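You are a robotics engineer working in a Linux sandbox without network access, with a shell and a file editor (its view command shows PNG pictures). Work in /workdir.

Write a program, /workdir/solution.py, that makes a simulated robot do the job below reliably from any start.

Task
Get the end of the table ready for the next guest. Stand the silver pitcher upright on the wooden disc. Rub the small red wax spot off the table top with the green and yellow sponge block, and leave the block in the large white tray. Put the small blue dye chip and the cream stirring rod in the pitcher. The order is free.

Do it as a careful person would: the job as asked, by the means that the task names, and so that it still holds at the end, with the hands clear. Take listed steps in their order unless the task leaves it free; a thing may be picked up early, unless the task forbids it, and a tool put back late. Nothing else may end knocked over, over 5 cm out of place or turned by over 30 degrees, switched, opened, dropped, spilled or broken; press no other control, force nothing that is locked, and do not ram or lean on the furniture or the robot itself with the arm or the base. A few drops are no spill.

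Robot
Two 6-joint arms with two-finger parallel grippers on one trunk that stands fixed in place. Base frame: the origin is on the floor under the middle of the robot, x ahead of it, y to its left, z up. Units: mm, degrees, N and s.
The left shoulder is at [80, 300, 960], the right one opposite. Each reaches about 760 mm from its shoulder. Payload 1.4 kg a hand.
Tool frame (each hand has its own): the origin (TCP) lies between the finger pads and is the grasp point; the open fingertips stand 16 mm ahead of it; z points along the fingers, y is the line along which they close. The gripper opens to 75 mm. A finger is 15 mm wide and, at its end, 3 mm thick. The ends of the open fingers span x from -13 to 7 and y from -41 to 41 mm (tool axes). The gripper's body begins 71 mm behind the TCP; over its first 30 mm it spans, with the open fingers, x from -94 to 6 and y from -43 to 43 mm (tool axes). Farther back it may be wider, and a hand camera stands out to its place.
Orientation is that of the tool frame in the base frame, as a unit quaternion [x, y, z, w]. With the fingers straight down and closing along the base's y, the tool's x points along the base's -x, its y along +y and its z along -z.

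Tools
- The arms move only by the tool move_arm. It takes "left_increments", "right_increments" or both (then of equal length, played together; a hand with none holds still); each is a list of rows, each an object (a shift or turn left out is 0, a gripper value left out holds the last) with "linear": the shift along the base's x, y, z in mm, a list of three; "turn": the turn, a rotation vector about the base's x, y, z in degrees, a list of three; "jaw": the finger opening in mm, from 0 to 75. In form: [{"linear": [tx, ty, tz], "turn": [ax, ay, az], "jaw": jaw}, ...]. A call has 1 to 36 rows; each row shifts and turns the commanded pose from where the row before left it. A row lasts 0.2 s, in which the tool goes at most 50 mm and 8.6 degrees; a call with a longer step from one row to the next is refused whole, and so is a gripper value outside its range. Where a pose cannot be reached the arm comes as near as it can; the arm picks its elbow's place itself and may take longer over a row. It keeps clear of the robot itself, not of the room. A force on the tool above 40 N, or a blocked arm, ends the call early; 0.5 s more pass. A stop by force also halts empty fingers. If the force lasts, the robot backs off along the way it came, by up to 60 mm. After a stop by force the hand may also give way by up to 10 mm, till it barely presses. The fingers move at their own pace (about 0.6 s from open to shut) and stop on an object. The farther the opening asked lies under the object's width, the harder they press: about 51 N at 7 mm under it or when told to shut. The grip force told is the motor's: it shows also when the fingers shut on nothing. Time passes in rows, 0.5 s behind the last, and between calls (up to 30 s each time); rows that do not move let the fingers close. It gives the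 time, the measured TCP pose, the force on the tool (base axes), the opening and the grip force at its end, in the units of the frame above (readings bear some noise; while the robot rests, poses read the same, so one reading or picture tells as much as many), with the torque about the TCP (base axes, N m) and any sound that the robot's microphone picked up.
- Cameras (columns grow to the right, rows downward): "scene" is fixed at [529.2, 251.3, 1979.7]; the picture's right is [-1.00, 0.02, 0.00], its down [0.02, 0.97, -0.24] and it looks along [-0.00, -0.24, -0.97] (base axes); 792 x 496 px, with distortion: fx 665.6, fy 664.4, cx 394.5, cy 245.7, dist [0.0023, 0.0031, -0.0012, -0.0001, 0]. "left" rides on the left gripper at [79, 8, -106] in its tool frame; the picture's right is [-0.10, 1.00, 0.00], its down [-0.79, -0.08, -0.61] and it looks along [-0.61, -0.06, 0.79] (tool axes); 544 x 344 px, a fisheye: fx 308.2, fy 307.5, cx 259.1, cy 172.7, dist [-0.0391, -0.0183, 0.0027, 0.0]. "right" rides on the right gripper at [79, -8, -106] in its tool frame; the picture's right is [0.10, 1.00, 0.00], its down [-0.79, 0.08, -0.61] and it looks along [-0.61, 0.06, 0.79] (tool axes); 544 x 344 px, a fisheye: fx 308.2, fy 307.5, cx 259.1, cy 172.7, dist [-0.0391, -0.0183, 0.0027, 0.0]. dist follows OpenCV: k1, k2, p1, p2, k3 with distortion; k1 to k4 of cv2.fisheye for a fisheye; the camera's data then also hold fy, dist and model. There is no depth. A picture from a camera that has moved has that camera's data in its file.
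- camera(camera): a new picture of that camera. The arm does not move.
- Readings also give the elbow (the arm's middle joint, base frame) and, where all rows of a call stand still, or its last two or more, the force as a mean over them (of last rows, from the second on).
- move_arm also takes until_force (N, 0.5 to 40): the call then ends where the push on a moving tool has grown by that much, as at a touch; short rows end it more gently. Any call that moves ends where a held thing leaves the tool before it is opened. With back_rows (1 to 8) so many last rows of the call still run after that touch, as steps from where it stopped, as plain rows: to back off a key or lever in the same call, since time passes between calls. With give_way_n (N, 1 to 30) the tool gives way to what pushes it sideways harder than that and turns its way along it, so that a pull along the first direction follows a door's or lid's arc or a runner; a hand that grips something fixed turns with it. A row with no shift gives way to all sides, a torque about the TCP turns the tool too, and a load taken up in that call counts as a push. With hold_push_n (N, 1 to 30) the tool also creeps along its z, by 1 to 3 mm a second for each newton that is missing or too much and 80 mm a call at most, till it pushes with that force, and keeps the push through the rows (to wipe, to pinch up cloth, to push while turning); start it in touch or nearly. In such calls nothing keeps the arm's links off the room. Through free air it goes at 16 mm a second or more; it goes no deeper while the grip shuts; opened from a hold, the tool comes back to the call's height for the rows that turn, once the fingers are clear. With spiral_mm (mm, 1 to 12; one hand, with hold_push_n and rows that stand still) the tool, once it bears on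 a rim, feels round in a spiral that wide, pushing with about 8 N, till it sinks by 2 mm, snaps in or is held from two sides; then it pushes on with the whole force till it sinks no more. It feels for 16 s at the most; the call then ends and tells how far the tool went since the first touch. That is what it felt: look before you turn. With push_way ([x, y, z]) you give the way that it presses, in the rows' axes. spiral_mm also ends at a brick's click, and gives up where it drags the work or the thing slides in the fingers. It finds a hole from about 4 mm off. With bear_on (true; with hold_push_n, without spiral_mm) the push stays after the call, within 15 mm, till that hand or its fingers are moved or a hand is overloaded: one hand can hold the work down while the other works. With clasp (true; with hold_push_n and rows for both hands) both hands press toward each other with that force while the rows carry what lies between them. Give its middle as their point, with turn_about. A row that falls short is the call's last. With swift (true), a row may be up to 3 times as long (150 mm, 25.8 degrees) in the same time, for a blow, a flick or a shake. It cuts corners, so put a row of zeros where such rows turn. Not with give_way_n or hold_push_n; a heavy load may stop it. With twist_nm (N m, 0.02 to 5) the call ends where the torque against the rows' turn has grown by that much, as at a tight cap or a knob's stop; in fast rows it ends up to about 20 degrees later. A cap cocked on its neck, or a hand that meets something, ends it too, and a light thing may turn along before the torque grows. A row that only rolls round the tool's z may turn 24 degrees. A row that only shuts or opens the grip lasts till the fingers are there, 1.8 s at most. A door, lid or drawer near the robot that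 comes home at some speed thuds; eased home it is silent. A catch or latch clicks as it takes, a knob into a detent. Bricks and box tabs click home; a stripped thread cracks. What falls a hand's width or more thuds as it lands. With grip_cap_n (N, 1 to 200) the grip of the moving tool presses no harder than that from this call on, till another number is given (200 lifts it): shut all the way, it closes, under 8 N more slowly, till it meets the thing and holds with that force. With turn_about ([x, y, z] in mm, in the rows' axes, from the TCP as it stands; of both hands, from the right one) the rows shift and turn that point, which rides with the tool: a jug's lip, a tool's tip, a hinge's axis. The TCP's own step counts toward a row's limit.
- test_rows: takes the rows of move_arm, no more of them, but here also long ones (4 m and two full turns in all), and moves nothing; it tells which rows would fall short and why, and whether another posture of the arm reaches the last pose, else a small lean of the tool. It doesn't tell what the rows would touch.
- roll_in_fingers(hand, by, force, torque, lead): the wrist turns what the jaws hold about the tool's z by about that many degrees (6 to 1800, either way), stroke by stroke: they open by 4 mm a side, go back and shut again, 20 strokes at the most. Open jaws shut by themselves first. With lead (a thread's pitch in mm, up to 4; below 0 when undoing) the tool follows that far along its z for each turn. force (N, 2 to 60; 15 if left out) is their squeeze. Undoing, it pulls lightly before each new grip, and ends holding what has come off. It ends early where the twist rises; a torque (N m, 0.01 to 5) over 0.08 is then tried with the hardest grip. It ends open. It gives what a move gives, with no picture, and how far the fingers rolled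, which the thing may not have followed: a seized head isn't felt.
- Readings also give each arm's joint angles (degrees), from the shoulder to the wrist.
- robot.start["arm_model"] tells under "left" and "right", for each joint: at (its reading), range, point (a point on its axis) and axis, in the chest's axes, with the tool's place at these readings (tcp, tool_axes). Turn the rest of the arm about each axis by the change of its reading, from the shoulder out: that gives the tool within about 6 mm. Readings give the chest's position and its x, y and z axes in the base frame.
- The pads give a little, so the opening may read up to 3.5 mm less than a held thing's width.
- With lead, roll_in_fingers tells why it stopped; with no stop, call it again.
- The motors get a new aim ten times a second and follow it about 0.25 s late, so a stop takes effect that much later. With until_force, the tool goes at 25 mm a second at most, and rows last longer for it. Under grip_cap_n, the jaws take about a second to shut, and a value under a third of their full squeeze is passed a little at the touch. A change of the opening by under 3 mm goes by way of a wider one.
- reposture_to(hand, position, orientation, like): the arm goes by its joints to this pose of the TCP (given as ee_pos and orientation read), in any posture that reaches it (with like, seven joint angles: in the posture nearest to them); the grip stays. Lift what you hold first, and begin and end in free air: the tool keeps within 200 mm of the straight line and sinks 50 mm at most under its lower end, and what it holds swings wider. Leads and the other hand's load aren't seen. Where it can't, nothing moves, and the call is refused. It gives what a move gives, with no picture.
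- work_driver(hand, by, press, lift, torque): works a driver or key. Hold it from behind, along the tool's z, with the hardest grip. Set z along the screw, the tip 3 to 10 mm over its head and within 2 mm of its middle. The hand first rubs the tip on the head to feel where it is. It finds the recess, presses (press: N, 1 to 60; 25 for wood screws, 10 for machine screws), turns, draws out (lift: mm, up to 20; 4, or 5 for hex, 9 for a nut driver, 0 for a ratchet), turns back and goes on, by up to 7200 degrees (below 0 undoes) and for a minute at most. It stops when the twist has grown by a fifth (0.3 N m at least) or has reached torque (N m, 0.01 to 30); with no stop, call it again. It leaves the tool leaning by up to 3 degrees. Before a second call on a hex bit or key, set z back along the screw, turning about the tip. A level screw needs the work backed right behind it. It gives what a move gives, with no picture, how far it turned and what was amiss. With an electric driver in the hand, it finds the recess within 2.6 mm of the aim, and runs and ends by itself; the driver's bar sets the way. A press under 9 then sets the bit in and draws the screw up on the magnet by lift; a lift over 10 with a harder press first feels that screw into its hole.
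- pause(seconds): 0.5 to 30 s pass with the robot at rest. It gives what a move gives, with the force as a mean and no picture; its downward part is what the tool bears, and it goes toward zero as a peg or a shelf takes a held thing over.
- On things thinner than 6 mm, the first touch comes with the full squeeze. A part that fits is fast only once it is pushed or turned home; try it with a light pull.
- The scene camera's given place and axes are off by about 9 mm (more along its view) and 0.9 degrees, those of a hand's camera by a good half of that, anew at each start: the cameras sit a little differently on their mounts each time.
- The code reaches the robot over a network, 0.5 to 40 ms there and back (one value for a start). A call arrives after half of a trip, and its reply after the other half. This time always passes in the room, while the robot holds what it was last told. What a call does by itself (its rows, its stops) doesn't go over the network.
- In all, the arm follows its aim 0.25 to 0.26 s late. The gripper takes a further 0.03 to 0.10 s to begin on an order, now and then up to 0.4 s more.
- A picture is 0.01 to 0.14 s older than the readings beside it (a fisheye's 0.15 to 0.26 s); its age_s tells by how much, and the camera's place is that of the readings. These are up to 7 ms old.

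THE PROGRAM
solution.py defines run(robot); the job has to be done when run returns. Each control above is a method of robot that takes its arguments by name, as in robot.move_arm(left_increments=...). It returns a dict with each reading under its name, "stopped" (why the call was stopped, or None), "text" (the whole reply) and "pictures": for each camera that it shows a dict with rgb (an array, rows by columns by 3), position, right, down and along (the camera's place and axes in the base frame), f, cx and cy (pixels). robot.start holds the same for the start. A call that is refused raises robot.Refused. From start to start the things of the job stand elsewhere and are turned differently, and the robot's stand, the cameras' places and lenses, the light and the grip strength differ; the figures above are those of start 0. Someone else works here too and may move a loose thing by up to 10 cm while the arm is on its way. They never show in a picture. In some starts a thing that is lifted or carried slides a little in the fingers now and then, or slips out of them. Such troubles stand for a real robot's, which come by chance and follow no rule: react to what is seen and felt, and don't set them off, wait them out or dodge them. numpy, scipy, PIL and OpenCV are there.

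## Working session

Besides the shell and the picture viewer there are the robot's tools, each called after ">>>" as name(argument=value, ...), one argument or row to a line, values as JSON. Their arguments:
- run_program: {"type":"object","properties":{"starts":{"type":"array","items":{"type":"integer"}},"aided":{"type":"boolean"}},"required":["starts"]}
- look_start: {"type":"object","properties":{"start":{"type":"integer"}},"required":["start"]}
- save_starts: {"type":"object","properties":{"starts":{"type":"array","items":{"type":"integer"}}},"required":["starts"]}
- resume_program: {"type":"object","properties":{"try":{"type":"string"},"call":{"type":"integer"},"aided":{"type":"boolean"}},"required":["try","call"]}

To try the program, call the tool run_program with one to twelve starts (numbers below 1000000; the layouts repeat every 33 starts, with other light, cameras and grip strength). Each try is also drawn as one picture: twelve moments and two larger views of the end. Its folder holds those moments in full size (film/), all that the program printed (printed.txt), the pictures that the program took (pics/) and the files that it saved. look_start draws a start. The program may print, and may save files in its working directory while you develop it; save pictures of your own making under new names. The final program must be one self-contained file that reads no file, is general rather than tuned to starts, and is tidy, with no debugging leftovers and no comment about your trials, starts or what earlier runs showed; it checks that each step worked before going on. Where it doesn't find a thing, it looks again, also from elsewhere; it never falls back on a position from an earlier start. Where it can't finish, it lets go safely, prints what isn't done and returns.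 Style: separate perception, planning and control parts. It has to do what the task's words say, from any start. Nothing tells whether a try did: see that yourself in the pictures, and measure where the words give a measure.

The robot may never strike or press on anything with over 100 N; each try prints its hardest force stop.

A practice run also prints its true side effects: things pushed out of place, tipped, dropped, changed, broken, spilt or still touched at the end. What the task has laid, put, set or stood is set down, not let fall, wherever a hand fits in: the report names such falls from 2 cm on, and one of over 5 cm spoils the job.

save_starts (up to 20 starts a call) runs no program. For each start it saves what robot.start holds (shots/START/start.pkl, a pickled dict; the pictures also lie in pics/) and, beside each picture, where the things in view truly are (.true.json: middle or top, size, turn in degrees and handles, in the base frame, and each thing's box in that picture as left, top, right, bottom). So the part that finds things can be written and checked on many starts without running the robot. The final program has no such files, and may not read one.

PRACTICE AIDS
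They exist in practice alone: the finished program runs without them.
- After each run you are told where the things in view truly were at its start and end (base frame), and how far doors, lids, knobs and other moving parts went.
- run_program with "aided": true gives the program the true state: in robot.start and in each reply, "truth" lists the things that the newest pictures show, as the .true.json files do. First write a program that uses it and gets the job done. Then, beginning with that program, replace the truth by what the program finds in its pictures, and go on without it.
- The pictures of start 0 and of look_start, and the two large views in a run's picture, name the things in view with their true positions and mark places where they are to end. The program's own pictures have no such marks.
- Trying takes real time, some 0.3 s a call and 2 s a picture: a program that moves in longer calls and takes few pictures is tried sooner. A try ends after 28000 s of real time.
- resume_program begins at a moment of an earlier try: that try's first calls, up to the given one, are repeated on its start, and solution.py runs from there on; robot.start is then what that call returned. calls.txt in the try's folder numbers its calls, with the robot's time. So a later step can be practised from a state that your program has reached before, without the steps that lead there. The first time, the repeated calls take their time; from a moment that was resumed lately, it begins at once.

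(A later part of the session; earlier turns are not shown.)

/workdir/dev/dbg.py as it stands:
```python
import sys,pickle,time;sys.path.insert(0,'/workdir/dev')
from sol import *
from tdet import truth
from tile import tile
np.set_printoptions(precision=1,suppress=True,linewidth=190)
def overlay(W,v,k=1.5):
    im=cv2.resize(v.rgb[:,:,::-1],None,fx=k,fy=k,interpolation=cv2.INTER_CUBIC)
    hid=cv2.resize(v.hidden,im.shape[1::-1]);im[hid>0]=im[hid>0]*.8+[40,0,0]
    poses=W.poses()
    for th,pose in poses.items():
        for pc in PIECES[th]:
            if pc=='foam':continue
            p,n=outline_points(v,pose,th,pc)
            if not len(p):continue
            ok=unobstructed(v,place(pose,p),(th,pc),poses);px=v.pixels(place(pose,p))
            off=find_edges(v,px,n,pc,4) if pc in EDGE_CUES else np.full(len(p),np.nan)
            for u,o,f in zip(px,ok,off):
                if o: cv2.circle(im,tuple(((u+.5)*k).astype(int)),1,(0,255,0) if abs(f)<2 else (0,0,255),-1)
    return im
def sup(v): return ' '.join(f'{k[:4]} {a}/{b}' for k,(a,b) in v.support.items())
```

```bash
cd /workdir; cat parts/p7_job*
```

```text
# ======================================================================================
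# The job
# ======================================================================================

THINGS = ("tray", "pitcher", "disc", "jar", "sponge", "chip", "rod")
MOST_STEPS, MOST_ALARMS = 26, 4
FARTHEST_MOVE = 150.0


class Moved(Trouble):
    """A thing is not where it was last seen."""


@contextmanager
def reporting(doing):
    """Lets the job go on after trouble in something that it can try anew, or do without."""
    try:
        yield
    except Trouble as trouble:
        print(f"In {doing}: {trouble}.")


def has_moved(thing, before, after):
    shift, angle = gap_between(before, after)
    return shift > 15 or thing in ("pitcher", "rod") and angle > 15


def parked(hand):
    return joints_for(hand, aimed_tool(hand, [300, 450 * SIDE[hand], 1100], 25))


class Job:
    """Looks, takes the step that the strategy chooses, and looks again, till nothing is left to do."""

    def __init__(self, robot):
        self.robot, self.world = robot, World(robot.start)
        self.arms = {hand: Arm(robot, self.world, hand) for hand in SIDE}
        self.failures, self.alarms = [], 0

    def planner(self):
        return Strategy(self.world, self.failures)

    def run(self):
        """Tells what is left undone."""
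        self.prepare()
        for _ in range(MOST_STEPS):
            step = self.planner().next_step()
            if not step.hand and self.planner().undone():
                self.look_around(self.unseen)
                step = self.planner().next_step()
            if not step.hand:
                break
            self.attempt(step)
        step = self.planner().tray_back(last=True)
        if step.hand:
            self.attempt(step)
        return self.planner().undone()

    def attempt(self, step):
        try:
            self.carry_out(step)
            self.alarms = 0
        except Trouble as trouble:
            print(f"With the {step.thing}: {trouble}.")
            if isinstance(trouble, Moved):
                self.alarms += 1
            else:
                self.failures.append(step)
            self.recover(step.hand)
        self.park(step.hand)
        self.survey()

    # ---- looking

    def view(self, camera):
        """A new picture, placed by the present estimate."""
        return self.world.view(camera, self.robot.camera(camera=camera)["pictures"][camera])

    def look(self, camera):
        """A new picture that has refined the estimate."""
        return self.world.track(self.view(camera))

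    def prepare(self):
        """Gets the arms out of the scene camera's way, finds the things, and matches each arm with them."""
        world = self.world
        for hand in SIDE:
            world.fit_mount(hand, self.robot.start["pictures"][hand])
            with reporting("raising the arms"):
                self.unfold(hand)
        for _ in range(3):
            view = self.view("scene")
            if world.search(view, "table"):
                break
        else:
            raise Trouble("the table is not to be seen")
        for thing in THINGS:
            world.search(view, thing)
        world.check_wax(world.track(view))
        for hand in SIDE:
            self.park(hand)
        for hand in SIDE:
            for posture in self.planner().lookouts(hand)[:2]:
                with reporting("looking around"):
                    self.arms[hand].travel(posture)
                    self.look(hand)
            self.park(hand)
        self.survey()

    def survey(self):
        """Finds every thing anew with the scene camera, and what it does not show with the hands' cameras."""
        world, view = self.world, self.look("scene")
        for thing in THINGS:
            gone = not world.locate(view, thing) and world.is_absent(view, thing)
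            if gone and thing not in ("tray", "disc", *world.holders):
                world.forget(thing)
        world.check_wax(view)
        self.look_around(self.missing)
        if world.tray_home is None and "tray" in world.anchors:
            world.tray_home = inverse(world.pose("table")) @ world.pose("tray")

    def missing(self):
        things = [thing for thing in THINGS if thing not in self.world.anchors and thing != "jar"]
        return things + ["wax"] * (self.world.spot is None)

    def unseen(self):
        """What is missing, and what has been dealt with but not seen since."""
        world = self.world
        inside = [thing for thing in world.riding_with("pitcher") if thing not in world.seen_inside]
        return self.missing() + inside + ["wax"] * world.rubbed_unseen

    def look_around(self, sought):
        """Looks from one side after another, for as long as sought names any things."""
        world = self.world
        for hand in SIDE:
            for posture in self.planner().lookouts(hand):
                if not sought():
                    break
                with reporting("looking around"):
                    self.arms[hand].travel(posture)
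                for camera in (hand, "scene"):
                    view = self.look(camera)
                    for thing in sought():
                        if thing == "wax":
                            world.check_wax(view)
                        else:
                            world.locate(view, thing)
            self.park(hand)

    def notice_moves(self, hand, target):
        """Looks with a hand's camera and the scene's, and follows what has been moved.

        Tells which things have moved, and whether the target seems gone without showing elsewhere."""
        def seems_gone(name):
            return any(world.is_absent(view, name) for view in (near, far)) and \
                not any(world.is_present(view, name) for view in (near, far))

        world, before = self.world, self.world.poses()
        near, far = self.look(hand), self.look("scene")
        standing_free = [thing for thing in THINGS if thing in before and thing not in world.holders]
        if target in standing_free and world.held(hand) != "pitcher":
            world.refit(near, target)
        lost = [thing for thing in standing_free
                if seems_gone(thing) and not any(world.search(view, thing, FARTHEST_MOVE) for view in (far, near))]
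        moved = [thing for thing in standing_free if has_moved(thing, before[thing], world.pose(thing))]
        shaded = world.held(hand) and not world.is_absent(far, target)
        return moved, target in lost and not shaded

    def confirm(self, hand, thing):
        """Makes sure that a thing is still in its place, and that nothing has been put in the way to it."""
        moved, lost = self.notice_moves(hand, thing)
        if moved and self.alarms < MOST_ALARMS:
            raise Moved(f"the {moved[0]} has been moved")
        if lost and self.alarms < MOST_ALARMS / 2:
            raise Moved(f"the {thing} does not show in its place")

    # ---- handling

    def unfold(self, hand):
        """Parks a hand before any thing is known.

        Before it rises it draws away from its own base if it is folded against it, and aside if it hangs low."""
        world, arm, tool = self.world, self.arms[hand], self.world.tool(hand)
        if own_gap(world.joints[hand]) < 0:
            arm.move(shifted(tool, 55 * unit((tool[:3, 3] - arm_base(hand)) * [1, 1, 0])))
        elif place(tool, PALM)[:, 2].min() < TABLE_Z:
            arm.move(shifted(tool, [0, 60 * SIDE[hand], 0]))
        rise = arm.line_to(shifted(world.tool(hand), max(TABLE_Z + 90 - tool[2, 3], 0) * UP))
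        arm.follow(np.vstack([rise[leeway(rise) > 2], parked(hand)]), QUICK)

    def park(self, hand):
        """Takes an empty hand out of the way; if that fails, it draws clear, looks, and tries again."""
        for _ in range(4):
            with reporting("drawing back"):
                if np.abs(self.world.joints[hand] - parked(hand)).max() > 4:
                    self.arms[hand].travel(parked(hand))
                return
            self.draw_clear(hand)
            self.look("scene")
        raise Trouble(f"the {hand} arm cannot be drawn back")

    def carry_out(self, step):
        self.approach(step)
        if step.thing == "tray":
            self.slide_tray(step)
            return
        self.pick_up(step)
        if len(step.stations) > 1:
            self.wipe(step.hand)
        self.put_down(step.hand, step.stations[-1])

    def approach(self, step):
        """Brings the open fingers around a thing, looking twice on the way."""
        def target(back):
            return world.pose(thing) @ step.grip @ frame((0, 0, -back))

        world, thing, hand, arm = self.world, step.thing, step.hand, self.arms[step.hand]
        arm.set_jaws(HOLDS[thing].before)
        arm.travel(self.planner().viewpoint(hand, target(0)))
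        self.confirm(hand, thing)
        arm.travel(world.joints_to(hand, target(STAND_OFF)))
        self.confirm(hand, thing)
        arm.arrive(target(STAND_OFF / 2), within=2.5)
        arm.arrive(target(0), within=2)

    def pick_up(self, step):
        world, thing, hand = self.world, step.thing, step.hand
        arm, hold = self.arms[hand], HOLDS[thing]
        if not hold.widths[0] < arm.set_jaws(0, hold.squeeze) < hold.widths[1]:
            raise Trouble("the grip missed")
        lifted = self.planner().lifted(hand, thing, step.tip) @ step.grip
        world.put(thing, world.pose(thing), IN_HAND_SIGMA.get(thing, resting(3, 3)), hand)
        world.handled.add(thing)
        if thing == "pitcher":
            arm.exert(9.81 * MASSES["pitcher"] * UP, world.anchors["pitcher"][:3] @ [0, 0, 50, 1])
        arm.move(lifted, GENTLE, within=5)
        if world.is_tracked(thing):
            self.look(hand)

    def tool_for(self, hand, station, pose):
        """The tool's pose that brings its load to a pose of a station."""
        world = self.world
        grip = np.eye(4) if station.of_tool else inverse(world.pose(world.held(hand))) @ world.tool(hand)
        return world.pose(station.base) @ pose @ grip

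    def bring(self, hand, station):
        """Brings a hand's load to the entry of the best goal, also if it slides or things are moved meanwhile."""
        world, arm, choice = self.world, self.arms[hand], None
        for short in [130] * (station.base != "table") + [0] * 4:
            choice = self.planner().goal_for_load(hand, station, choice)
            if choice is None:
                raise Trouble("no place for it is in reach")
            entry, goal = station.entries[choice], station.goals[choice]
            arm.travel(world.joints_to(hand, self.tool_for(hand, station, entry)), short)
            moved, lost = self.notice_moves(hand, station.base)
            if lost and not self.alarms:
                raise Moved(f"the {station.base} does not show in its place")
            shift, angle = gap_between(world.tool(hand), self.tool_for(hand, station, entry))
            if not short and not moved and shift < 25 and angle < 12:
                arm.arrive(self.tool_for(hand, station, entry), within=2.5)
                return entry, goal
        raise Trouble("things do not stay in their places")

    def put_down(self, hand, station):
        world, arm, thing = self.world, self.arms[hand], self.world.held(hand)
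        entry, goal = self.bring(hand, station)
        arm.move(self.tool_for(hand, station, between(entry, goal, [0.7])[0]), GENTLE, within=2.5)
        arm.move(self.tool_for(hand, station, goal), GENTLE, learn=0)
        arm.relax()
        arm.set_jaws(max(HOLDS[thing].after, world.opening(hand) + 8))
        if station.of_tool:
            world.put(thing, world.pose("pitcher"), resting(3, 3), "pitcher")
            arm.move(self.tool_for(hand, station, entry), GENTLE)
        else:
            holder = "pitcher" if station.base == "pitcher" else None
            world.put(thing, world.pose(station.base) @ goal, resting(6, 6), holder)
            arm.move(world.tool(hand) @ BACKED_OFF, GENTLE)
        if station.base == "pitcher":
            world.search_pitcher(self.look(hand), thing)

    def wipe(self, hand):
        """Presses the sponge on the wax and rubs in circles."""
        world, arm = self.world, self.arms[hand]
        station = self.planner().wax_station()
        down = self.tool_for(hand, station, self.bring(hand, station)[1])
        on_wax = shifted(world.pose("sponge"), down[:3, 3] - world.tool(hand)[:3, 3])
        room = self.planner().room_around("sponge", on_wax)
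        arm.move(down, GENTLE, learn=0)
        arm.exert(-5 * UP)
        turns = np.radians(np.arange(0, 1801, 30))
        radii = np.clip(room - 10, 6, 26) * np.minimum(1, np.minimum(0.4 + turns / 25, np.minimum(turns, turns[::-1])))
        strokes = np.stack([radii * np.cos(turns), radii * np.sin(turns), 0 * turns], 1)
        arm.follow(world.joints_to(hand, frame(down[:3, 3] + strokes, down[:3, :3])), STEADY, learn=0)
        world.rubbings, world.rubbed_unseen = world.rubbings + 1, True
        arm.relax()
        arm.move(shifted(down, 30 * UP))

    def slide_tray(self, step):
        """Slides the tray over the table, with its wall loose between the fingers."""
        world, hand, arm, station = self.world, step.hand, self.arms[step.hand], step.stations[0]
        arm.set_jaws(straddling_opening(step.grip), HOLDS["tray"].squeeze)
        planner, start = self.planner(), world.tool(hand)
        grip = inverse(world.pose("tray")) @ start
        world.slides += 1
        arm.exert((0, 0, 0))
        try:
            arm.move(world.pose("table") @ station.goals[step.choices[0]] @ grip, GENTLE, within=15, learn=0.7)
        finally:
            poses = planner.imagine("tray", planner.slid(start, world.tool(hand))).poses
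            for thing in set(planner.load("tray")) - set(world.holders):
                world.put(thing, poses[thing], resting(12, 5))
        arm.relax()
        arm.set_jaws(HOLDS["tray"].after)
        arm.move(world.tool(hand) @ BACKED_OFF, GENTLE)

    # ---- after trouble

    def recover(self, hand):
        """Sets down what a hand still holds, and draws the hand clear."""
        world, arm, thing = self.world, self.arms[hand], self.world.held(hand)
        for as_it_hangs in (False, True) if thing == "pitcher" else (False,):
            if world.held(hand) and not arm.has_lost_its_load():
                with reporting(f"setting the {thing} down"):
                    self.set_aside(hand, as_it_hangs)
                    return
        if world.held(hand):
            self.release(hand)
        self.draw_clear(hand)

    def set_aside(self, hand, as_it_hangs):
        world, thing = self.world, self.world.held(hand)
        with reporting(f"lifting the {thing}"):
            self.arms[hand].move(shifted(world.tool(hand), 15 * UP), GENTLE)
        if self.arms[hand].has_lost_its_load():
            raise Trouble("it is no longer in the fingers")
        station = self.planner().table_station(thing)
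        self.put_down(hand, self.planner().as_it_hangs(hand, station) if as_it_hangs else station)
        world.let_go(thing, resting(20, 20) if as_it_hangs else resting(6, 6))

    def release(self, hand):
        """Lowers a load on the spot if it is still in the fingers, and takes it to stand there."""
        world, arm, thing = self.world, self.arms[hand], self.world.held(hand)
        if not arm.has_lost_its_load():
            lowest = place(world.pose(thing), BODIES[thing][:, :3])[:, 2].min()
            height = lowest - world.support_z(world.pose(thing)[:3, 3])
            with reporting(f"lowering the {thing}"):
                arm.move(shifted(world.tool(hand), -height * UP), GENTLE)
        world.let_go(thing, resting(20, 20))

    def draw_clear(self, hand):
        """Eases off, opens the fingers, and takes them a short way from whatever is near."""
        arm = self.arms[hand]
        with reporting("easing off"):
            arm.relax()
        with reporting("opening the fingers"):
            arm.set_jaws(max(self.world.opening(hand) + 16, 42))
        with reporting("drawing clear"):
            arm.move(self.planner().way_out(hand), GENTLE)


def run(robot):
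    job = Job(robot)
    try:
        undone = job.run()
    except Trouble as trouble:
        undone = [str(trouble)] + (job.planner().undone() if "table" in job.world.anchors else [])
    print("Not done: " + "; ".join(undone) + "." if undone else "The job is done.")
```

```bash
cd /workdir; for d in runs/025_*; do echo == $d; ls -la $d | head -20; ls $d | wc -l; cat $d/printed.txt 2>/dev/null | tail -5; grep -v "NOTE None" $d/full.txt | tail -8; done; ps aux | head -20; cat dev/rec.py
```

```text
== runs/025_start21439
total 928
drwxr-xr-x  2 agent agent   4096 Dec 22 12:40 .
drwxr-xr-x 84 agent agent   4096 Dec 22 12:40 ..
-rw-r--r--  1 agent agent   1036 Jan  1  1970 calls.txt
-rw-r--r--  1 agent agent 926732 Jan  1  1970 film.png
-rw-r--r--  1 agent agent   1112 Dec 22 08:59 printed.txt
-rw-r--r--  1 agent agent     70 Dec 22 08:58 solution.py
4
30 u0t0:ok u0t15:2,4,5,6,8,10 u0t30:2,3,4,5,6,7, u20t0:4,5,6,7,8,9, u20t15:2,3,4,5,6,7, u20t30:2,3,4,5,6,7, u50t0:1,2,3,4,5,6, u50t15:1,2,3,4,5,6, u50t30:1,2,3,4,5,6,
45 u0t0:ok u0t15:2,3,4,5,6,7, u0t30:1,2,3,4,5,6, u20t0:ok u20t15:1,2,3,4,5,6, u20t30:1,2,3,4,5,6, u50t0:1,2,3,4,5,6, u50t15:1,2,3,4,5,6, u50t30:1,2,3,4,5,6,
60 u0t0:ok u0t15:ok u0t30:1,2,3,4,5,6, u20t0:ok u20t15:1,2,3,4,5,6, u20t30:1,2,3,4,5,6, u50t0:1,2,3,4,5,6, u50t15:1,2,3,4,5,6, u50t30:1,2,3,4,5,6,
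80 u0t0:ok u0t15:ok u0t30:1,2,3,4,5,6, u20t0:ok u20t15:1 u20t30:1,2,3,4,5,6, u50t0:2 u50t15:1,2,3,4,5,6, u50t30:1,2,3,4,5,6,
joint line 1,2,3,4,5,6, [[239.0, 314.0, 871.0], [244.0, 318.0, 887.0], [249.0, 324.0, 903.0], [254.0, 329.0, 919.0], [259.0, 335.0, 934.0], [264.0, 342.0, 949.0]]
== runs/025_start24511
total 844
drwxr-xr-x  2 agent agent   4096 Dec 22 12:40 .
drwxr-xr-x 84 agent agent   4096 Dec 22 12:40 ..
-rw-r--r--  1 agent agent   1036 Jan  1  1970 calls.txt
-rw-r--r--  1 agent agent 841406 Jan  1  1970 film.png
-rw-r--r--  1 agent agent   1082 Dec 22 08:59 printed.txt
-rw-r--r--  1 agent agent     70 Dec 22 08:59 solution.py
4
30 u0t0:ok u0t15:2,4,5,6,8,10 u0t30:1,2,3,4,5,6, u20t0:2 u20t15:1,2,3,4,5,6, u20t30:1,2,3,4,5,6, u50t0:1,2,3,4,5,6, u50t15:1,2,3,4,5,6, u50t30:1,2,3,4,5,6,
45 u0t0:ok u0t15:1 u0t30:1,2,3,4,5,6, u20t0:ok u20t15:1,2,3,4,5,6, u20t30:1,2,3,4,5,6, u50t0:1,2,3,4,5,6, u50t15:1,2,3,4,5,6, u50t30:1,2,3,4,5,6,
60 u0t0:ok u0t15:ok u0t30:1,2,3,4,5,6, u20t0:ok u20t15:1,2,3,4,5,6, u20t30:1,2,3,4,5,6, u50t0:1,2,3,4,5,6, u50t15:1,2,3,4,5,6, u50t30:1,2,3,4,5,6,
80 u0t0:ok u0t15:ok u0t30:ok u20t0:ok u20t15:ok u20t30:1,2,3,4,5,6, u50t0:ok u50t15:1,2,3,4,5,6, u50t30:1,2,3,4,5,6,
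joint line 1,2,3,4,5,6, [[249.0, 313.0, 880.0], [253.0, 319.0, 895.0], [258.0, 324.0, 911.0], [263.0, 330.0, 926.0], [267.0, 336.0, 940.0], [272.0, 343.0, 955.0]]
USER       PID %CPU %MEM    VSZ   RSS TTY      STAT START   TIME COMMAND
root         1  2.3  0.3  63268 12800 ?        S<Ll 12:35   0:12 /process_api --firecracker-init --addr 0.0.0.0:2024 --max-ws-buffer-size 32768 --block-local-connections --log-vsock-port 5002 --control-vsock-port 5001 --listen-vsock-port 2024 --tcp-readiness-only --auth-required
root         2  0.0  0.0      0     0 ?        S    12:35   0:00 [kthreadd]
root         3  0.0  0.0      0     0 ?        S    12:35   0:00 [pool_workqueue_release]
root         4  0.0  0.0      0     0 ?        I<   12:35   0:00 [kworker/R-rcu_gp]
root         5  0.0  0.0      0     0 ?        I<   12:35   0:00 [kworker/R-sync_wq]
root         6  0.0  0.0      0     0 ?        I<   12:35   0:00 [kworker/R-kvfree_rcu_reclaim]
root         7  0.0  0.0      0     0 ?        I<   12:35   0:00 [kworker/R-slub_flushwq]
root         8  0.0  0.0      0     0 ?        I<   12:35   0:00 [kworker/R-netns]
root         9  0.0  0.0      0     0 ?        I    12:35   0:00 [kworker/0:0-events]
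root        10  0.0  0.0      0     0 ?        I<   12:35   0:00 [kworker/0:0H-kblockd]
root        11  0.0  0.0      0     0 ?        I    12:35   0:00 [kworker/0:1-cgroup_pidlist_destroy]
root        12  0.0  0.0      0     0 ?        I    12:35   0:00 [kworker/u8:0-ext4-rsv-conversion]
root        13  0.0  0.0      0     0 ?        I<   12:35   0:00 [kworker/R-mm_percpu_wq]
root        14  0.0  0.0      0     0 ?        S    12:35   0:00 [ksoftirqd/0]
root        15  0.0  0.0      0     0 ?        I    12:35   0:00 [rcu_preempt]
root        16  0.0  0.0      0     0 ?        S    12:35   0:00 [rcu_exp_par_gp_kthread_worker/0]
root        17  0.0  0.0      0     0 ?        S    12:35   0:00 [rcu_exp_gp_kthread_worker]
root        18  0.0  0.0      0     0 ?        S    12:35   0:00 [migration/0]
root        19  0.0  0.0      0     0 ?        I<   12:35   0:00 [kworker/R-vmap_drain]
from dbg import *
import copy,traceback,glob,os
class Rec:
    """dev wrapper: records calls"""
    def __init__(s,r): s.r=r;s.start=r.start;s.Refused=r.Refused;s.log=[];s.job=None;s.truth=None;s.n=0;s.pic=None
    def move_arm(s,**k):
        rep=s.r.move_arm(**k);s.n+=1;h='left' if 'left_increments' in k else 'right';a=s.job.arms[h]
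        s.log.append(dict(n=s.n,h=h,rows=len(k[h+'_increments']),first=k[h+'_increments'][0],last=k[h+'_increments'][-1]=={},aim=a.aim.copy(),wanted=a.wanted.copy(),lead=a.lead.copy(),trim=a.trim.copy(),lt=None if a.load_trim is None else a.load_trim.copy(),force=a.force.copy(),lever=a.lever.copy(),held=s.job.world.held(h),rep={x:v for x,v in rep.items() if x not in('pictures','truth')}))
        extra=[l for l in rep['text'].split('\n') if l and ('out of reach' in l or not l.startswith(('clock','left','right','chest','stops so far','stopped in')))]
        if extra or rep['stopped']: s.job.say(f'   #{s.n} NOTE',rep['stopped'],' / '.join(extra)[:200])
        return rep
    def camera(s,**k):
        rep=s.r.camera(**k);s.n+=1;s.truth=rep.get('truth');s.pic=rep['pictures'][k['camera']];return rep
    def __getattr__(s,n): return getattr(s.r,n)
CAP=850
KEY=dict(pitcher='pitcher',disc='lid',tray='tray',chip='chip',rod='rod',sponge='sponge',jar='jar')
MID=dict(pitcher=(27.5,0,56),disc=(0,0,7),tray=(0,0,20),chip=(0,0,6),rod=(0,0,7),sponge=(0,0,16),jar=(0,0,25))
def errs(R,W,names=None):
    o=[]
    for th in names or KEY:
        for t in R.truth or []:
            if KEY[th] in t['name'] and th in W.anchors and not (th=='chip' and W.holders.get(th)=='pitcher'):
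                e=place(W.pose(th),np.array([MID[th]],float))[0]-t['centre'];o.append(f"{th[:3]}({e[0]:.0f},{e[1]:.0f},{e[2]:.0f})"+(f"tilt {tilt_of(W.pose(th)):.0f}/{t.get('tilt')}" if th in W.holders and th in('pitcher','sponge') else ''))
    return ' '.join(o)
def d(t): 
    return f"{t.thing}>{'wax>'*(len(t.stations)>1)}{t.stations[-1].base} {t.cost:.1f}"+(f" {t.hand[0]}/{lean_of(t.grip):.0f}"+(f'+{t.tip}' if t.tip else '')+('H' if t.thing=='pitcher' and np.hypot(*t.grip[:2,3])>85 else '') if t.hand else '')
class DJob(Job):
    def __init__(s,robot):
        R=Rec(robot);R.job=s;super().__init__(R);s.k=0;s.hist=[];s.brief=[];s.last={};s.free=set()
    def say(s,*a):
        t=' '.join(map(str,a));print(t);s.brief.append(t)
    def view(s,c):
        v=super().view(c);s.k+=1;W=copy.copy(s.world);W.readings={k:x for k,x in W.readings.items() if k not in('pictures','truth')}
        pickle.dump((W,c,s.robot.pic,s.robot.truth),open(f'w{s.k:03d}.pkl','wb'))
        for t in s.robot.truth or []:
            n=t['name'];p=np.array(t['centre'])
            if n in s.last and np.linalg.norm(p-s.last[n])>4 and n not in s.free and not any(KEY.get(x,x) in n for x in s.moving): s.say(f'   !! {n} moved',s.last[n],'->',p,f'before look {s.k}')
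            s.last[n]=p;s.free.discard(n)
        for n in s.last:
            if any(KEY.get(x,x) in n for x in list(s.moving)+[k for k,h in s.world.holders.items() if h=='pitcher']): s.free.add(n)
        return v
    moving=()
    def look(s,c):
        v=super().look(c);W=s.world;cv2.imwrite(f'o{s.k:03d}_{c}.jpg',overlay(W,v));print(f'  {s.k} #{s.robot.n} t{W.readings["clock"]:.0f}',c,sup(v),'|',errs(s.robot,W))
        for th,h in W.holders.items():
            if h in SIDE: print('     held',th,W.opening(h),W.readings[h+'_finger_force'],W.belief.get(th))
        return v
    def attempt(s,t):
        if s.world.readings['clock']>CAP: raise Trouble('time cap')
        s.say(f'STEP #{s.robot.n} t{s.world.readings["clock"]:.0f}',d(t));s.load=s.planner().load(t.thing);s.moving=[];super().attempt(t);W=s.world
        s.say('   after:',errs(s.robot,W),'inside',W.seen_inside,'wax',None if W.wax is None else len(W.wax),'offdisc %.0f'%flat_distance(W.pose('pitcher'),W.pose('disc')) if t.stations[-1].base=='disc' and 'pitcher' in W.anchors else '')
    def approach(s,t):
        super().approach(t);s.moving=s.load+(['wick'] if t.thing=='tray' else []);tgt=s.world.pose(t.thing)@t.grip;print('     grip err',(inverse(tgt)@s.world.tool(t.hand))[:3,3],'%.1f'%gap_between(tgt,s.world.tool(t.hand))[1],'force',s.world.force(t.hand))
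    def notice_moves(s,h,t):
        r=super().notice_moves(h,t)
        if r[0] or r[1]: s.say('   NOTICED',t,r,'look',s.k,errs(s.robot,s.world))
        return r
    def recover(s,h):
        s.say('   RECOVER',f'#{s.robot.n}',sys.exc_info()[1]);super().recover(h)
def run(robot):
    import sol,builtins
    J=DJob(robot);sol.Job=lambda r:J;out=open('full.txt','w',buffering=1);real=sys.stdout;sys.stdout=out
    try: sol.run(robot)
    except Exception: J.say(traceback.format_exc()[-700:])
    finally:
        sys.stdout=real;out.close();pickle.dump(J.robot.log,open('log.pkl','wb'))
        print('\n'.join(l for l in J.brief if not l.startswith('   after')));print(open('full.txt').read().split('\n')[-2], 't=%.0f'%J.world.readings['clock'],'cpu %.0f'%time.process_time())grep: runs/025_start21439/full.txt: No such file or directory
grep: runs/025_start24511/full.txt: No such file or directory
```

>>> run_program(
  starts=[24511,21439,40131,40203,41000,41003,41007,41011,41015,41019,41024,41029],
  aided=true,
)

```text
start 24511: the program ran to its end; ended at 337 s after 192 calls; force stops 0; side effects: none; picture: runs/026_start24511/film.png
truly, at the start (base frame, mm): pouring pitcher middle [641.0, -114.0, 960.0], turned 99.0 degrees; large wooden lid middle [711.0, 180.0, 907.0], turned 12.0 degrees; sponge middle [430.0, -255.0, 929.0]; work tray middle [754.0, -158.0, 920.0], turned 89.0 degrees; dye chip middle [461.0, 190.0, 906.0], turned 59.0 degrees; stirring rod middle [397.0, 207.0, 907.0], turned 180.0 degrees
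truly, at the end (base frame, mm): pouring pitcher middle [684.0, 174.0, 970.0], turned -167.0 degrees; large wooden lid middle [711.0, 180.0, 907.0], turned 12.0 degrees; sponge middle [633.0, -197.0, 920.0]; work tray middle [754.0, -158.0, 920.0], turned 89.0 degrees; dye chip middle [741.0, 173.0, 924.0], turned -2.0 degrees; stirring rod middle [703.0, 177.0, 984.0], turned -52.0 degrees
STEP #15 t30 sponge>wax>table 0.4 r/20
STEP #47 t89 pitcher>table 0.3 r/48+10
STEP #71 t135 chip>pitcher 0.2 l/12
STEP #103 t189 rod>pitcher 0.5 l/27
STEP #132 t241 pitcher>disc 0.0 l/62H
STEP #164 t290 sponge>tray 0.9 r/38
The job is done. t=337 cpu 44

start 21439: the program ran to its end; ended at 347 s after 196 calls; force stops 0; side effects: none; picture: runs/026_start21439/film.png
truly, at the start (base frame, mm): pouring pitcher middle [616.0, -197.0, 960.0], turned 100.0 degrees; large wooden lid middle [707.0, 3.0, 907.0], turned -118.0 degrees; sponge middle [424.0, -284.0, 916.0]; work tray middle [730.0, -240.0, 920.0], turned 90.0 degrees; dye chip middle [527.0, 4.0, 906.0], turned -3.0 degrees; stirring rod middle [397.0, 157.0, 907.0], turned 180.0 degrees
truly, at the end (base frame, mm): pouring pitcher middle [692.0, 28.0, 970.0], turned 122.0 degrees; large wooden lid middle [707.0, 3.0, 907.0], turned -118.0 degrees; sponge middle [611.0, -261.0, 920.0]; work tray middle [730.0, -241.0, 920.0], turned 90.0 degrees; dye chip middle [719.0, 29.0, 924.0], turned 33.0 degrees; stirring rod middle [698.0, 7.0, 984.0], turned -139.0 degrees
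STEP #15 t30 sponge>wax>table 0.3 r/10
STEP #47 t89 pitcher>table 0.0 r/48
STEP #73 t138 chip>pitcher 0.5 r/30
STEP #104 t193 rod>pitcher 0.6 l/24
STEP #134 t246 pitcher>disc 0.0 l/62H
STEP #169 t302 sponge>tray 0.7 r/30
The job is done. t=347 cpu 47

start 40131: the program ran to its end; ended at 317 s after 181 calls; force stops 0; side effects: none; picture: runs/026_start40131/film.png
truly, at the start (base frame, mm): pouring pitcher middle [607.0, -76.0, 960.0], turned 116.0 degrees; large wooden lid middle [639.0, 190.0, 907.0], turned 171.0 degrees; sponge middle [400.0, -166.0, 916.0]; work tray middle [728.0, -87.0, 920.0], turned 106.0 degrees; dye chip middle [379.0, 101.0, 906.0], turned 110.0 degrees; stirring rod middle [347.0, 257.0, 907.0], turned 180.0 degrees
truly, at the end (base frame, mm): pouring pitcher middle [623.0, 213.0, 970.0], turned 119.0 degrees; large wooden lid middle [639.0, 190.0, 907.0], turned 171.0 degrees; sponge middle [620.0, -143.0, 920.0]; work tray middle [728.0, -89.0, 920.0], turned 106.0 degrees; dye chip middle [666.0, 184.0, 924.0], turned 152.0 degrees; stirring rod middle [629.0, 184.0, 984.0], turned -60.0 degrees
STEP #14 t28 sponge>wax>table 0.3 r/10
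STEP #45 t88 pitcher>disc 0.0 l/62H
STEP #84 t149 sponge>tray 1.2 r/38
STEP #112 t198 chip>pitcher 1.5 l/0
   !! dye chip moved [379. 101. 906.] -> [455.  51. 906.] before look 37
   NOTICED chip (['chip'], False) look 38 pit(-4,5,-0) dis(-6,5,-0) tra(-2,8,0) chi(-2,4,-0) rod(-3,2,0) spo(-2,7,0)
   RECOVER #119 the chip has been moved
STEP #124 t216 chip>pitcher 1.6 l/12
STEP #151 t259 rod>pitcher 0.5 l/24
The job is done. t=317 cpu 35

start 40203: the program ran to its end; ended at 339 s after 189 calls; force stops 0; side effects: none; picture: runs/026_start40203/film.png
truly, at the start (base frame, mm): pouring pitcher middle [663.0, -217.0, 960.0], turned 98.0 degrees; large wooden lid middle [598.0, 99.0, 907.0], turned 19.0 degrees; sponge middle [387.0, -307.0, 916.0]; work tray middle [775.0, -264.0, 920.0], turned 88.0 degrees; dye chip middle [404.0, 133.0, 906.0], turned 83.0 degrees; stirring rod middle [347.0, 157.0, 907.0], turned 180.0 degrees
truly, at the end (base frame, mm): pouring pitcher middle [574.0, 103.0, 970.0], turned 160.0 degrees; large wooden lid middle [598.0, 99.0, 907.0], turned 19.0 degrees; sponge middle [655.0, -285.0, 920.0]; work tray middle [775.0, -266.0, 920.0], turned 88.0 degrees; dye chip middle [597.0, 91.0, 924.0], turned 13.0 degrees; stirring rod middle [602.0, 103.0, 985.0], turned -26.0 degrees
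STEP #14 t27 sponge>wax>table 0.3 r/10
STEP #49 t88 pitcher>table 0.4 r/48+10
STEP #74 t137 chip>pitcher 0.4 r/30
STEP #106 t195 rod>pitcher 0.6 l/24
STEP #133 t244 pitcher>disc 0.0 l/48
STEP #164 t296 sponge>tray 1.2 r/38
The job is done. t=339 cpu 48

start 41000: the program ran to its end; ended at 427 s after 238 calls; force stops 0; side effects: none; picture: runs/026_start41000/film.png
truly, at the start (base frame, mm): pouring pitcher middle [821.0, -316.0, 960.0], turned -83.0 degrees; large wooden lid middle [694.0, 36.0, 907.0], turned -74.0 degrees; sponge middle [396.0, -417.0, 916.0]; work tray middle [709.0, -268.0, 920.0], turned -93.0 degrees; dye chip middle [447.0, 50.0, 906.0], turned 18.0 degrees; stirring rod middle [347.0, 57.0, 907.0], turned 180.0 degrees; extra long wick middle [592.0, -212.0, 968.0], turned -93.0 degrees; votive jar middle [592.0, -212.0, 929.0], turned -93.0 degrees
truly, at the end (base frame, mm): pouring pitcher middle [669.0, 30.0, 970.0], turned -167.0 degrees; large wooden lid middle [694.0, 36.0, 907.0], turned -74.0 degrees; sponge middle [640.0, -303.0, 920.0]; work tray middle [704.0, -268.0, 920.0], turned -92.0 degrees; dye chip middle [697.0, -5.0, 927.0], turned -135.0 degrees; stirring rod middle [695.0, 44.0, 984.0], turned 42.0 degrees; extra long wick middle [586.0, -214.0, 968.0], turned -92.0 degrees; votive jar middle [586.0, -214.0, 929.0], turned -92.0 degrees
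STEP #14 t26 sponge>wax>table 0.3 r/10
STEP #48 t89 sponge>tray 2.0 r/30
STEP #76 t137 tray>table 0.1 r/23
STEP #95 t176 pitcher>table 0.4 r/48+10
STEP #124 t233 tray>table 0.5 r/27
STEP #142 t268 chip>pitcher 0.7 l/30
STEP #173 t323 rod>pitcher 0.5 l/27
STEP #204 t376 pitcher>disc 0.0 r/62H
The job is done. t=427 cpu 55

start 41003: the program ran to its end; ended at 427 s after 230 calls; force stops 0; side effects: none; picture: runs/026_start41003/film.png
truly, at the start (base frame, mm): pouring pitcher middle [791.0, 14.0, 960.0], turned 3.0 degrees; large wooden lid middle [582.0, 212.0, 907.0], turned 10.0 degrees; sponge middle [371.0, -182.0, 916.0]; work tray middle [735.0, -94.0, 920.0], turned -7.0 degrees; dye chip middle [468.0, 173.0, 906.0], turned 31.0 degrees; stirring rod middle [347.0, 257.0, 907.0], turned 180.0 degrees; votive jar middle [672.0, -207.0, 929.0], turned -7.0 degrees; extra long wick middle [672.0, -207.0, 968.0], turned -7.0 degrees
truly, at the end (base frame, mm): pouring pitcher middle [618.0, 214.0, 970.0], turned 1.0 degrees; large wooden lid middle [582.0, 212.0, 907.0], turned 10.0 degrees; sponge middle [686.0, -106.0, 920.0]; work tray middle [725.0, -97.0, 920.0], turned -6.0 degrees; dye chip middle [630.0, 209.0, 924.0], turned 172.0 degrees; stirring rod middle [593.0, 206.0, 984.0], turned -41.0 degrees
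STEP #14 t29 sponge>wax>table 0.3 r/10
STEP #45 t89 tray>table 0.4 r/37
STEP #66 t132 sponge>tray 1.5 r/38
STEP #92 t177 pitcher>disc 1.8 l/60+10
   #104 NOTE stopped in row 10 (left hand): the held thing left the tool; the commanded pose is now the measured one 
   RECOVER #104 the left arm was stopped: stopped in row 10 (left hand): the held thing left the tool; the commanded pose is now the measured one
STEP #109 t209 pitcher>disc 1.8 l/60+10
STEP #143 t262 tray>table 0.2 r/27
STEP #160 t296 chip>pitcher 0.5 l/30
   !! dye chip moved [468. 173. 906.] -> [448. 242. 906.] before look 52
   NOTICED chip (['chip'], False) look 53 pit(-11,0,-1) dis(-9,1,-1) tra(-7,3,0) chi(-9,1,0) rod(-7,1,0) spo(-7,2,-0) jar(-6,4,0)
   RECOVER #167 the chip has been moved
STEP #172 t321 chip>pitcher 0.2 l/0
STEP #202 t376 rod>pitcher 0.4 l/12
The job is done. t=427 cpu 58

start 41007: the program ran to its end; ended at 360 s after 196 calls; force stops 0; side effects: none; picture: runs/026_start41007/film.png
truly, at the start (base frame, mm): pouring pitcher middle [698.0, -118.0, 960.0], turned 111.0 degrees; large wooden lid middle [669.0, 99.0, 907.0], turned 91.0 degrees; sponge middle [501.0, -173.0, 916.0]; work tray middle [818.0, -138.0, 920.0], turned 101.0 degrees; dye chip middle [521.0, 114.0, 906.0], turned 73.0 degrees; stirring rod middle [447.0, 257.0, 907.0], turned 180.0 degrees
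truly, at the end (base frame, mm): pouring pitcher middle [656.0, 123.0, 970.0], turned 122.0 degrees; large wooden lid middle [669.0, 99.0, 907.0], turned 91.0 degrees; sponge middle [693.0, -183.0, 920.0]; work tray middle [818.0, -138.0, 920.0], turned 102.0 degrees; dye chip middle [667.0, 80.0, 927.0], turned -152.0 degrees; stirring rod middle [664.0, 92.0, 984.0], turned -4.0 degrees
STEP #14 t27 sponge>wax>table 2.0 r/30
STEP #50 t111 pitcher>table 1.9 r/60+10
STEP #78 t160 sponge>tray 2.0 r/45
STEP #105 t208 chip>pitcher 0.4 l/22
STEP #133 t259 pitcher>disc 0.0 l/62H
STEP #166 t308 rod>pitcher 0.5 l/17
The job is done. t=360 cpu 40

start 41011: the program ran to its end; ended at 351 s after 196 calls; force stops 0; side effects: none; picture: runs/026_start41011/film.png
truly, at the start (base frame, mm): pouring pitcher middle [641.0, -114.0, 960.0], turned 99.0 degrees; large wooden lid middle [711.0, 180.0, 907.0], turned 12.0 degrees; sponge middle [431.0, -256.0, 929.0]; work tray middle [754.0, -158.0, 920.0], turned 89.0 degrees; dye chip middle [461.0, 190.0, 906.0], turned 59.0 degrees; stirring rod middle [397.0, 207.0, 907.0], turned 180.0 degrees
truly, at the end (base frame, mm): pouring pitcher middle [684.0, 175.0, 970.0], turned -167.0 degrees; large wooden lid middle [711.0, 180.0, 907.0], turned 12.0 degrees; sponge middle [632.0, -200.0, 920.0]; work tray middle [754.0, -159.0, 920.0], turned 90.0 degrees; dye chip middle [714.0, 183.0, 924.0], turned 73.0 degrees; stirring rod middle [710.0, 189.0, 985.0], turned -20.0 degrees
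STEP #15 t30 sponge>wax>table 0.4 r/20
STEP #49 t92 pitcher>table 0.3 r/48+10
STEP #74 t141 sponge>tray 1.8 r/30
STEP #100 t190 chip>pitcher 0.6 l/12
   !! dye chip moved [461. 190. 906.] -> [483. 118. 906.] before look 35
   NOTICED chip (['chip'], False) look 36 pit(-8,0,0) dis(-3,-3,-0) tra(-10,-2,0) chi(-7,16,0) rod(-2,2,0) spo(-9,1,0)
   RECOVER #107 the chip has been moved
STEP #112 t209 chip>pitcher 0.6 r/36
STEP #138 t255 pitcher>disc 0.0 l/55H
STEP #168 t305 rod>pitcher 0.9 l/0
The job is done. t=351 cpu 50

start 41015: the program ran to its end; ended at 384 s after 220 calls; force stops 0; side effects: none; picture: runs/026_start41015/film.png
truly, at the start (base frame, mm): pouring pitcher middle [604.0, -74.0, 960.0], turned 86.0 degrees; large wooden lid middle [600.0, 147.0, 907.0], turned -61.0 degrees; sponge middle [401.0, -199.0, 916.0]; work tray middle [704.0, -143.0, 920.0], turned 76.0 degrees; dye chip middle [408.0, 18.0, 906.0], turned -86.0 degrees; stirring rod middle [347.0, 207.0, 907.0], turned 180.0 degrees
truly, at the end (base frame, mm): pouring pitcher middle [596.0, 172.0, 970.0], turned 97.0 degrees; large wooden lid middle [600.0, 147.0, 907.0], turned -61.0 degrees; sponge middle [580.0, -134.0, 920.0]; work tray middle [704.0, -143.0, 920.0], turned 76.0 degrees; dye chip middle [602.0, 189.0, 924.0], turned 27.0 degrees; stirring rod middle [591.0, 147.0, 984.0], turned -75.0 degrees
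STEP #14 t28 sponge>wax>table 0.3 r/10
STEP #45 t84 pitcher>table 0.3 r/48+10
STEP #73 t142 sponge>tray 0.9 r/38
STEP #99 t184 chip>pitcher 0.1 l/12
STEP #126 t232 pitcher>disc 0.0 l/48
   #141 NOTE stopped in row 9 (left hand): the held thing left the tool; the commanded pose is now the measured one 
   RECOVER #141 the left arm was stopped: stopped in row 9 (left hand): the held thing left the tool; the commanded pose is now the measured one
STEP #146 t266 pitcher>disc 0.0 l/48
   RECOVER #157 the pitcher has slipped out of the fingers
   #158 NOTE stopped in row 1 (left hand): the held thing left the tool; the commanded pose is now the measured one 
   !! stirring rod moved [347. 207. 907.] -> [333. 204. 907.] before look 53
STEP #162 t290 pitcher>disc 0.0 l/48
STEP #192 t336 rod>pitcher 0.6 l/24
The job is done. t=384 cpu 61

start 41019: the program ran to its end; ended at 293 s after 169 calls; force stops 0; side effects: none; picture: runs/026_start41019/film.png
truly, at the start (base frame, mm): pouring pitcher middle [649.0, -72.0, 960.0], turned 95.0 degrees; large wooden lid middle [528.0, 151.0, 907.0], turned 177.0 degrees; sponge middle [455.0, -251.0, 916.0]; work tray middle [758.0, -125.0, 920.0], turned 85.0 degrees; dye chip middle [474.0, 12.0, 906.0], turned 81.0 degrees; stirring rod middle [397.0, 207.0, 907.0], turned 180.0 degrees
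truly, at the end (base frame, mm): pouring pitcher middle [516.0, 170.0, 970.0], turned 100.0 degrees; large wooden lid middle [528.0, 151.0, 907.0], turned 177.0 degrees; sponge middle [632.0, -153.0, 920.0]; work tray middle [758.0, -125.0, 920.0], turned 85.0 degrees; dye chip middle [539.0, 157.0, 924.0], turned -135.0 degrees; stirring rod middle [533.0, 140.0, 985.0], turned 90.0 degrees
STEP #14 t28 sponge>wax>table 0.5 r/20
STEP #45 t86 pitcher>disc 1.3 r/60
STEP #78 t141 sponge>tray 1.2 r/38
STEP #106 t186 chip>pitcher 0.4 l/30
STEP #139 t245 rod>pitcher 0.4 l/12
The job is done. t=293 cpu 35

start 41024: the program ran to its end; ended at 316 s after 180 calls; force stops 0; side effects: none; picture: runs/026_start41024/film.png
truly, at the start (base frame, mm): pouring pitcher middle [626.0, 2.0, 960.0], turned 95.0 degrees; large wooden lid middle [608.0, 196.0, 907.0], turned 81.0 degrees; sponge middle [388.0, -228.0, 916.0]; work tray middle [736.0, -50.0, 920.0], turned 85.0 degrees; dye chip middle [387.0, 77.0, 906.0], turned -114.0 degrees; stirring rod middle [347.0, 257.0, 907.0], turned 180.0 degrees
truly, at the end (base frame, mm): pouring pitcher middle [606.0, 221.0, 970.0], turned 95.0 degrees; large wooden lid middle [608.0, 196.0, 907.0], turned 81.0 degrees; sponge middle [612.0, -85.0, 920.0]; work tray middle [736.0, -52.0, 920.0], turned 86.0 degrees; dye chip middle [649.0, 195.0, 924.0], turned -4.0 degrees; stirring rod middle [618.0, 198.0, 984.0], turned 29.0 degrees
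STEP #14 t29 sponge>wax>table 0.4 r/20
STEP #46 t87 pitcher>disc 1.8 l/60+10
   #58 NOTE stopped in row 11 (left hand): the held thing left the tool; the commanded pose is now the measured one 
   RECOVER #58 the left arm was stopped: stopped in row 11 (left hand): the held thing left the tool; the commanded pose is now the measured one
STEP #63 t119 pitcher>disc 1.1 l/54+10
STEP #94 t170 sponge>tray 1.3 r/45
STEP #119 t212 chip>pitcher 0.6 l/0
STEP #148 t262 rod>pitcher 0.5 l/12
The job is done. t=316 cpu 42

start 41029: the program ran to its end; ended at 355 s after 191 calls; force stops 0; side effects: none; picture: runs/026_start41029/film.png
truly, at the start (base frame, mm): pouring pitcher middle [666.0, -97.0, 960.0], turned 100.0 degrees; large wooden lid middle [649.0, 224.0, 907.0], turned -24.0 degrees; sponge middle [488.0, -206.0, 916.0]; work tray middle [780.0, -140.0, 920.0], turned 90.0 degrees; dye chip middle [473.0, 63.0, 906.0], turned -118.0 degrees; stirring rod middle [447.0, 257.0, 907.0], turned 180.0 degrees
truly, at the end (base frame, mm): pouring pitcher middle [641.0, 201.0, 970.0], turned -110.0 degrees; large wooden lid middle [649.0, 224.0, 907.0], turned -24.0 degrees; sponge middle [663.0, -181.0, 920.0]; work tray middle [780.0, -140.0, 920.0], turned 90.0 degrees; dye chip middle [691.0, 220.0, 927.0], turned 160.0 degrees; stirring rod middle [641.0, 236.0, 985.0], turned -52.0 degrees
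STEP #14 t28 sponge>wax>table 1.0 r/30
STEP #48 t94 pitcher>table 1.2 r/54+10
STEP #74 t149 chip>pitcher 0.5 l/22
STEP #100 t200 pitcher>disc 0.1 l/48
STEP #134 t256 sponge>tray 1.3 r/45
STEP #164 t305 rod>pitcher 0.6 l/27
The job is done. t=355 cpu 51
```

```bash
cd /workdir; grep -v "NOTE None" runs/026_start41015/full.txt | sed -n '/STEP #126/,/STEP #192/p' | cut -c1-260; cat dev/lg.py
```

```text
STEP #126 t232 pitcher>disc 0.0 l/48
  43 #129 t241 left tabl 6/7 tray 22/22 pitc 55/72 | pit(0,-4,-0) dis(-1,-3,-0) tra(-1,-1,0) rod(-1,1,0) spo(-1,-1,0)
  44 #130 t241 scene tabl 109/109 tray 76/76 disc 36/36 rod 15/15 pitc 44/50 spon 37/37 | pit(0,-4,-0) dis(-1,-3,-0) tra(-2,-1,0) rod(-1,1,0) spo(-1,-1,0)
  45 #132 t243 left tabl 9/9 tray 17/17 pitc 66/89 | pit(0,-4,-0) dis(-1,-3,-0) tra(-1,-0,0) rod(-1,1,0) spo(-1,-1,0)
  46 #133 t243 scene tabl 109/109 tray 76/76 disc 36/36 rod 15/15 pitc 33/42 spon 37/37 | pit(0,-4,-0) dis(-1,-3,-0) tra(-2,-0,0) rod(-1,1,0) spo(-1,-1,0)
     grip err [ 0.1 -0.  -0.2] 0.2 force [-1.1 -1.2  0.5]
  47 #140 t254 left tabl 6/6 tray 6/7 pitc 68/98 | pit(-1,-4,-1)tilt 1/2 dis(-1,-3,-0) tra(-1,-1,0) rod(-1,1,0) spo(-1,-1,0)
     held pitcher 3.7 60.2 [ 1.4  0.5 -0.3 -0.1 -0.9 -0.3]
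   #141 NOTE stopped in row 9 (left hand): the held thing left the tool; the commanded pose is now the measured one 
With the pitcher: the left arm was stopped: stopped in row 9 (left hand): the held thing left the tool; the commanded pose is now the measured one.
   RECOVER #141 the left arm was stopped: stopped in row 9 (left hand): the held thing left the tool; the commanded pose is now the measured one
  48 #146 t266 scene tabl 112/119 tray 76/76 disc 28/28 rod 34/49 spon 37/37 pitc 3/54 | pit(69,-66,0) dis(-1,-3,-0) tra(-2,-1,0) rod(-1,1,0) spo(-1,-1,0)
   after: pit(1,-5,-0) dis(-1,-3,-0) tra(-2,-1,0) rod(-1,1,0) spo(-1,-1,0) inside {'chip'} wax 0 offdisc 193
STEP #146 t266 pitcher>disc 0.0 l/48
  49 #149 t273 left tray 25/35 spon 28/28 pitc 47/53 | pit(0,-4,-0) dis(-2,-2,-0) tra(-2,-1,0) rod(-1,1,0) spo(-1,-1,0)
  50 #150 t273 scene tabl 113/113 tray 76/76 disc 36/36 rod 27/38 spon 37/37 pitc 43/60 | pit(1,-4,-0) dis(-2,-2,-0) tra(-2,-1,0) rod(-1,1,0) spo(-1,-1,0)
  51 #152 t275 left tray 10/14 spon 14/14 pitc 57/71 | pit(0,-4,-0) dis(-2,-2,-0) tra(-2,-1,0) rod(-2,1,0) spo(-1,-1,0)
  52 #153 t275 scene tabl 113/113 tray 76/76 disc 36/36 rod 22/25 spon 37/37 pitc 36/55 | pit(0,-5,-0) dis(-2,-2,-0) tra(-2,-0,0) rod(-2,1,0) spo(-1,-1,0)
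     grip err [-0.2  0.  -0.3] 0.1 force [-0.3 -0.8  1.6]
With the pitcher: the pitcher has slipped out of the fingers.
   RECOVER #157 the pitcher has slipped out of the fingers
   #158 NOTE stopped in row 1 (left hand): the held thing left the tool; the commanded pose is now the measured one 
In easing off: the left arm was stopped: stopped in row 1 (left hand): the held thing left the tool; the commanded pose is now the measured one.
   !! stirring rod moved [347. 207. 907.] -> [333. 204. 907.] before look 53
  53 #162 t290 scene tabl 113/114 tray 76/76 disc 36/36 rod 8/49 spon 37/37 pitc 40/46 | pit(-2,-5,-0) dis(-2,-2,-0) tra(-2,-0,0) rod(12,4,0) spo(-1,-1,0)
   after: pit(-2,-5,-0) dis(-2,-2,-0) tra(-2,-0,0) rod(-2,0,-0) spo(-1,-1,0) inside {'chip'} wax 0 offdisc 176
STEP #162 t290 pitcher>disc 0.0 l/48
  54 #165 t300 left tabl 23/24 tray 9/17 disc 10/10 pitc 45/57 rod 10/10 | pit(-1,-5,0) dis(-2,-2,-0) tra(-2,-0,0) rod(-2,-1,0) spo(-1,-1,0)
  55 #166 t300 scene tabl 114/114 tray 76/76 disc 36/36 spon 37/37 pitc 40/45 rod 37/44 | pit(-1,-5,0) dis(-2,-2,-0) tra(-2,-0,0) rod(-2,-0,0) spo(-1,-1,0)
  56 #168 t301 left tabl 26/26 tray 5/6 pitc 40/63 rod 11/11 | pit(-1,-5,-0) dis(-2,-2,-0) tra(-2,-0,0) rod(-2,-0,0) spo(-1,-1,0)
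  57 #169 t301 scene tabl 113/114 tray 76/76 disc 36/36 spon 37/37 pitc 31/37 rod 30/34 | pit(-1,-5,-0) dis(-2,-2,-0) tra(-2,-0,0) rod(-2,0,0) spo(-1,-1,0)
     grip err [0.1 0.4 0.7] 0.2 force [-0.6  0.5  1.9]
  58 #175 t311 left tabl 24/25 disc 10/11 rod 7/7 pitc 56/70 | pit(-4,-2,-0)tilt 1/2 dis(-2,-2,-0) tra(-2,-1,0) rod(-2,-0,0) spo(-1,-1,0)
     held pitcher 6.0 59.3 [-1.5  0.8 -1.3  0.3 -0.7 -1.2]
  59 #177 t313 left tabl 21/27 tray 3/5 pitc 57/71 | pit(-3,-3,-1)tilt 2/3 dis(-2,-2,-0) tra(-2,-1,0) rod(-2,-0,0) spo(-1,-1,0)
     held pitcher 6.0 59.7 [-1.9  1.  -1.6  0.5 -0.8 -1.7]
  60 #178 t313 scene tabl 112/112 tray 76/76 disc 36/36 spon 37/37 rod 40/50 pitc 23/32 | pit(-1,-3,-1)tilt 3/3 dis(-2,-2,-0) tra(-2,-0,0) rod(-2,-0,0) spo(-1,-1,0)
     held pitcher 6.0 59.7 [-3.   0.9 -1.   0.7  0.2 -3.7]
  61 #180 t317 left tabl 15/20 tray 20/34 spon 24/24 pitc 51/70 | pit(-2,-3,-2)tilt 2/3 dis(-2,-2,-0) tra(-3,-0,0) rod(-2,0,0) spo(-2,-1,0)
     held pitcher 6.0 60.1 [-3.1  1.3 -1.   0.6  0.2 -3.7]
  62 #181 t317 scene tabl 110/110 tray 76/76 disc 16/16 spon 37/37 rod 43/50 pitc 18/28 | pit(-2,-1,-1)tilt 2/3 dis(-2,-2,-0) tra(-3,-0,0) rod(-2,0,0) spo(-1,-1,0)
     held pitcher 6.0 60.1 [-2.9  1.1 -0.6  0.7  0.8 -3.3]
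  63 #192 t336 scene tabl 117/117 tray 76/76 spon 37/37 rod 40/50 pitc 42/53 | pit(-3,-1,-0) dis(-2,-2,-0) tra(-2,-0,0) rod(-2,1,0) spo(-1,-1,0)
   after: pit(-3,-1,-0) dis(-2,-2,-0) tra(-2,-0,0) rod(-2,1,0) spo(-1,-1,0) inside {'chip'} wax 0 offdisc 3
STEP #192 t336 rod>pitcher 0.6 l/24
from dbg import *
L=pickle.load(open(f'/workdir/runs/{sys.argv[1]}/log.pkl','rb'))
for e in L:
    if int(sys.argv[2])<=e['n']<=int(sys.argv[3]):
        r=e['rep'];h=e['h'];print(e['n'],h[0],'t%.1f'%r['clock'],'rows',e['rows'],e['first'].get('jaw',''),'pos',np.array(r[h+'_ee_pos']),'aim',e['aim'][:3,3],'F',r[h+'_force'],'op',r[h+'_opening'],r[h+'_finger_force'],'lean %.1f'%(180-tilt_of(frame(axes=Rotation.from_quat(r[h+'_orientation']).as_matrix()))),r['stopped'] or '')
```

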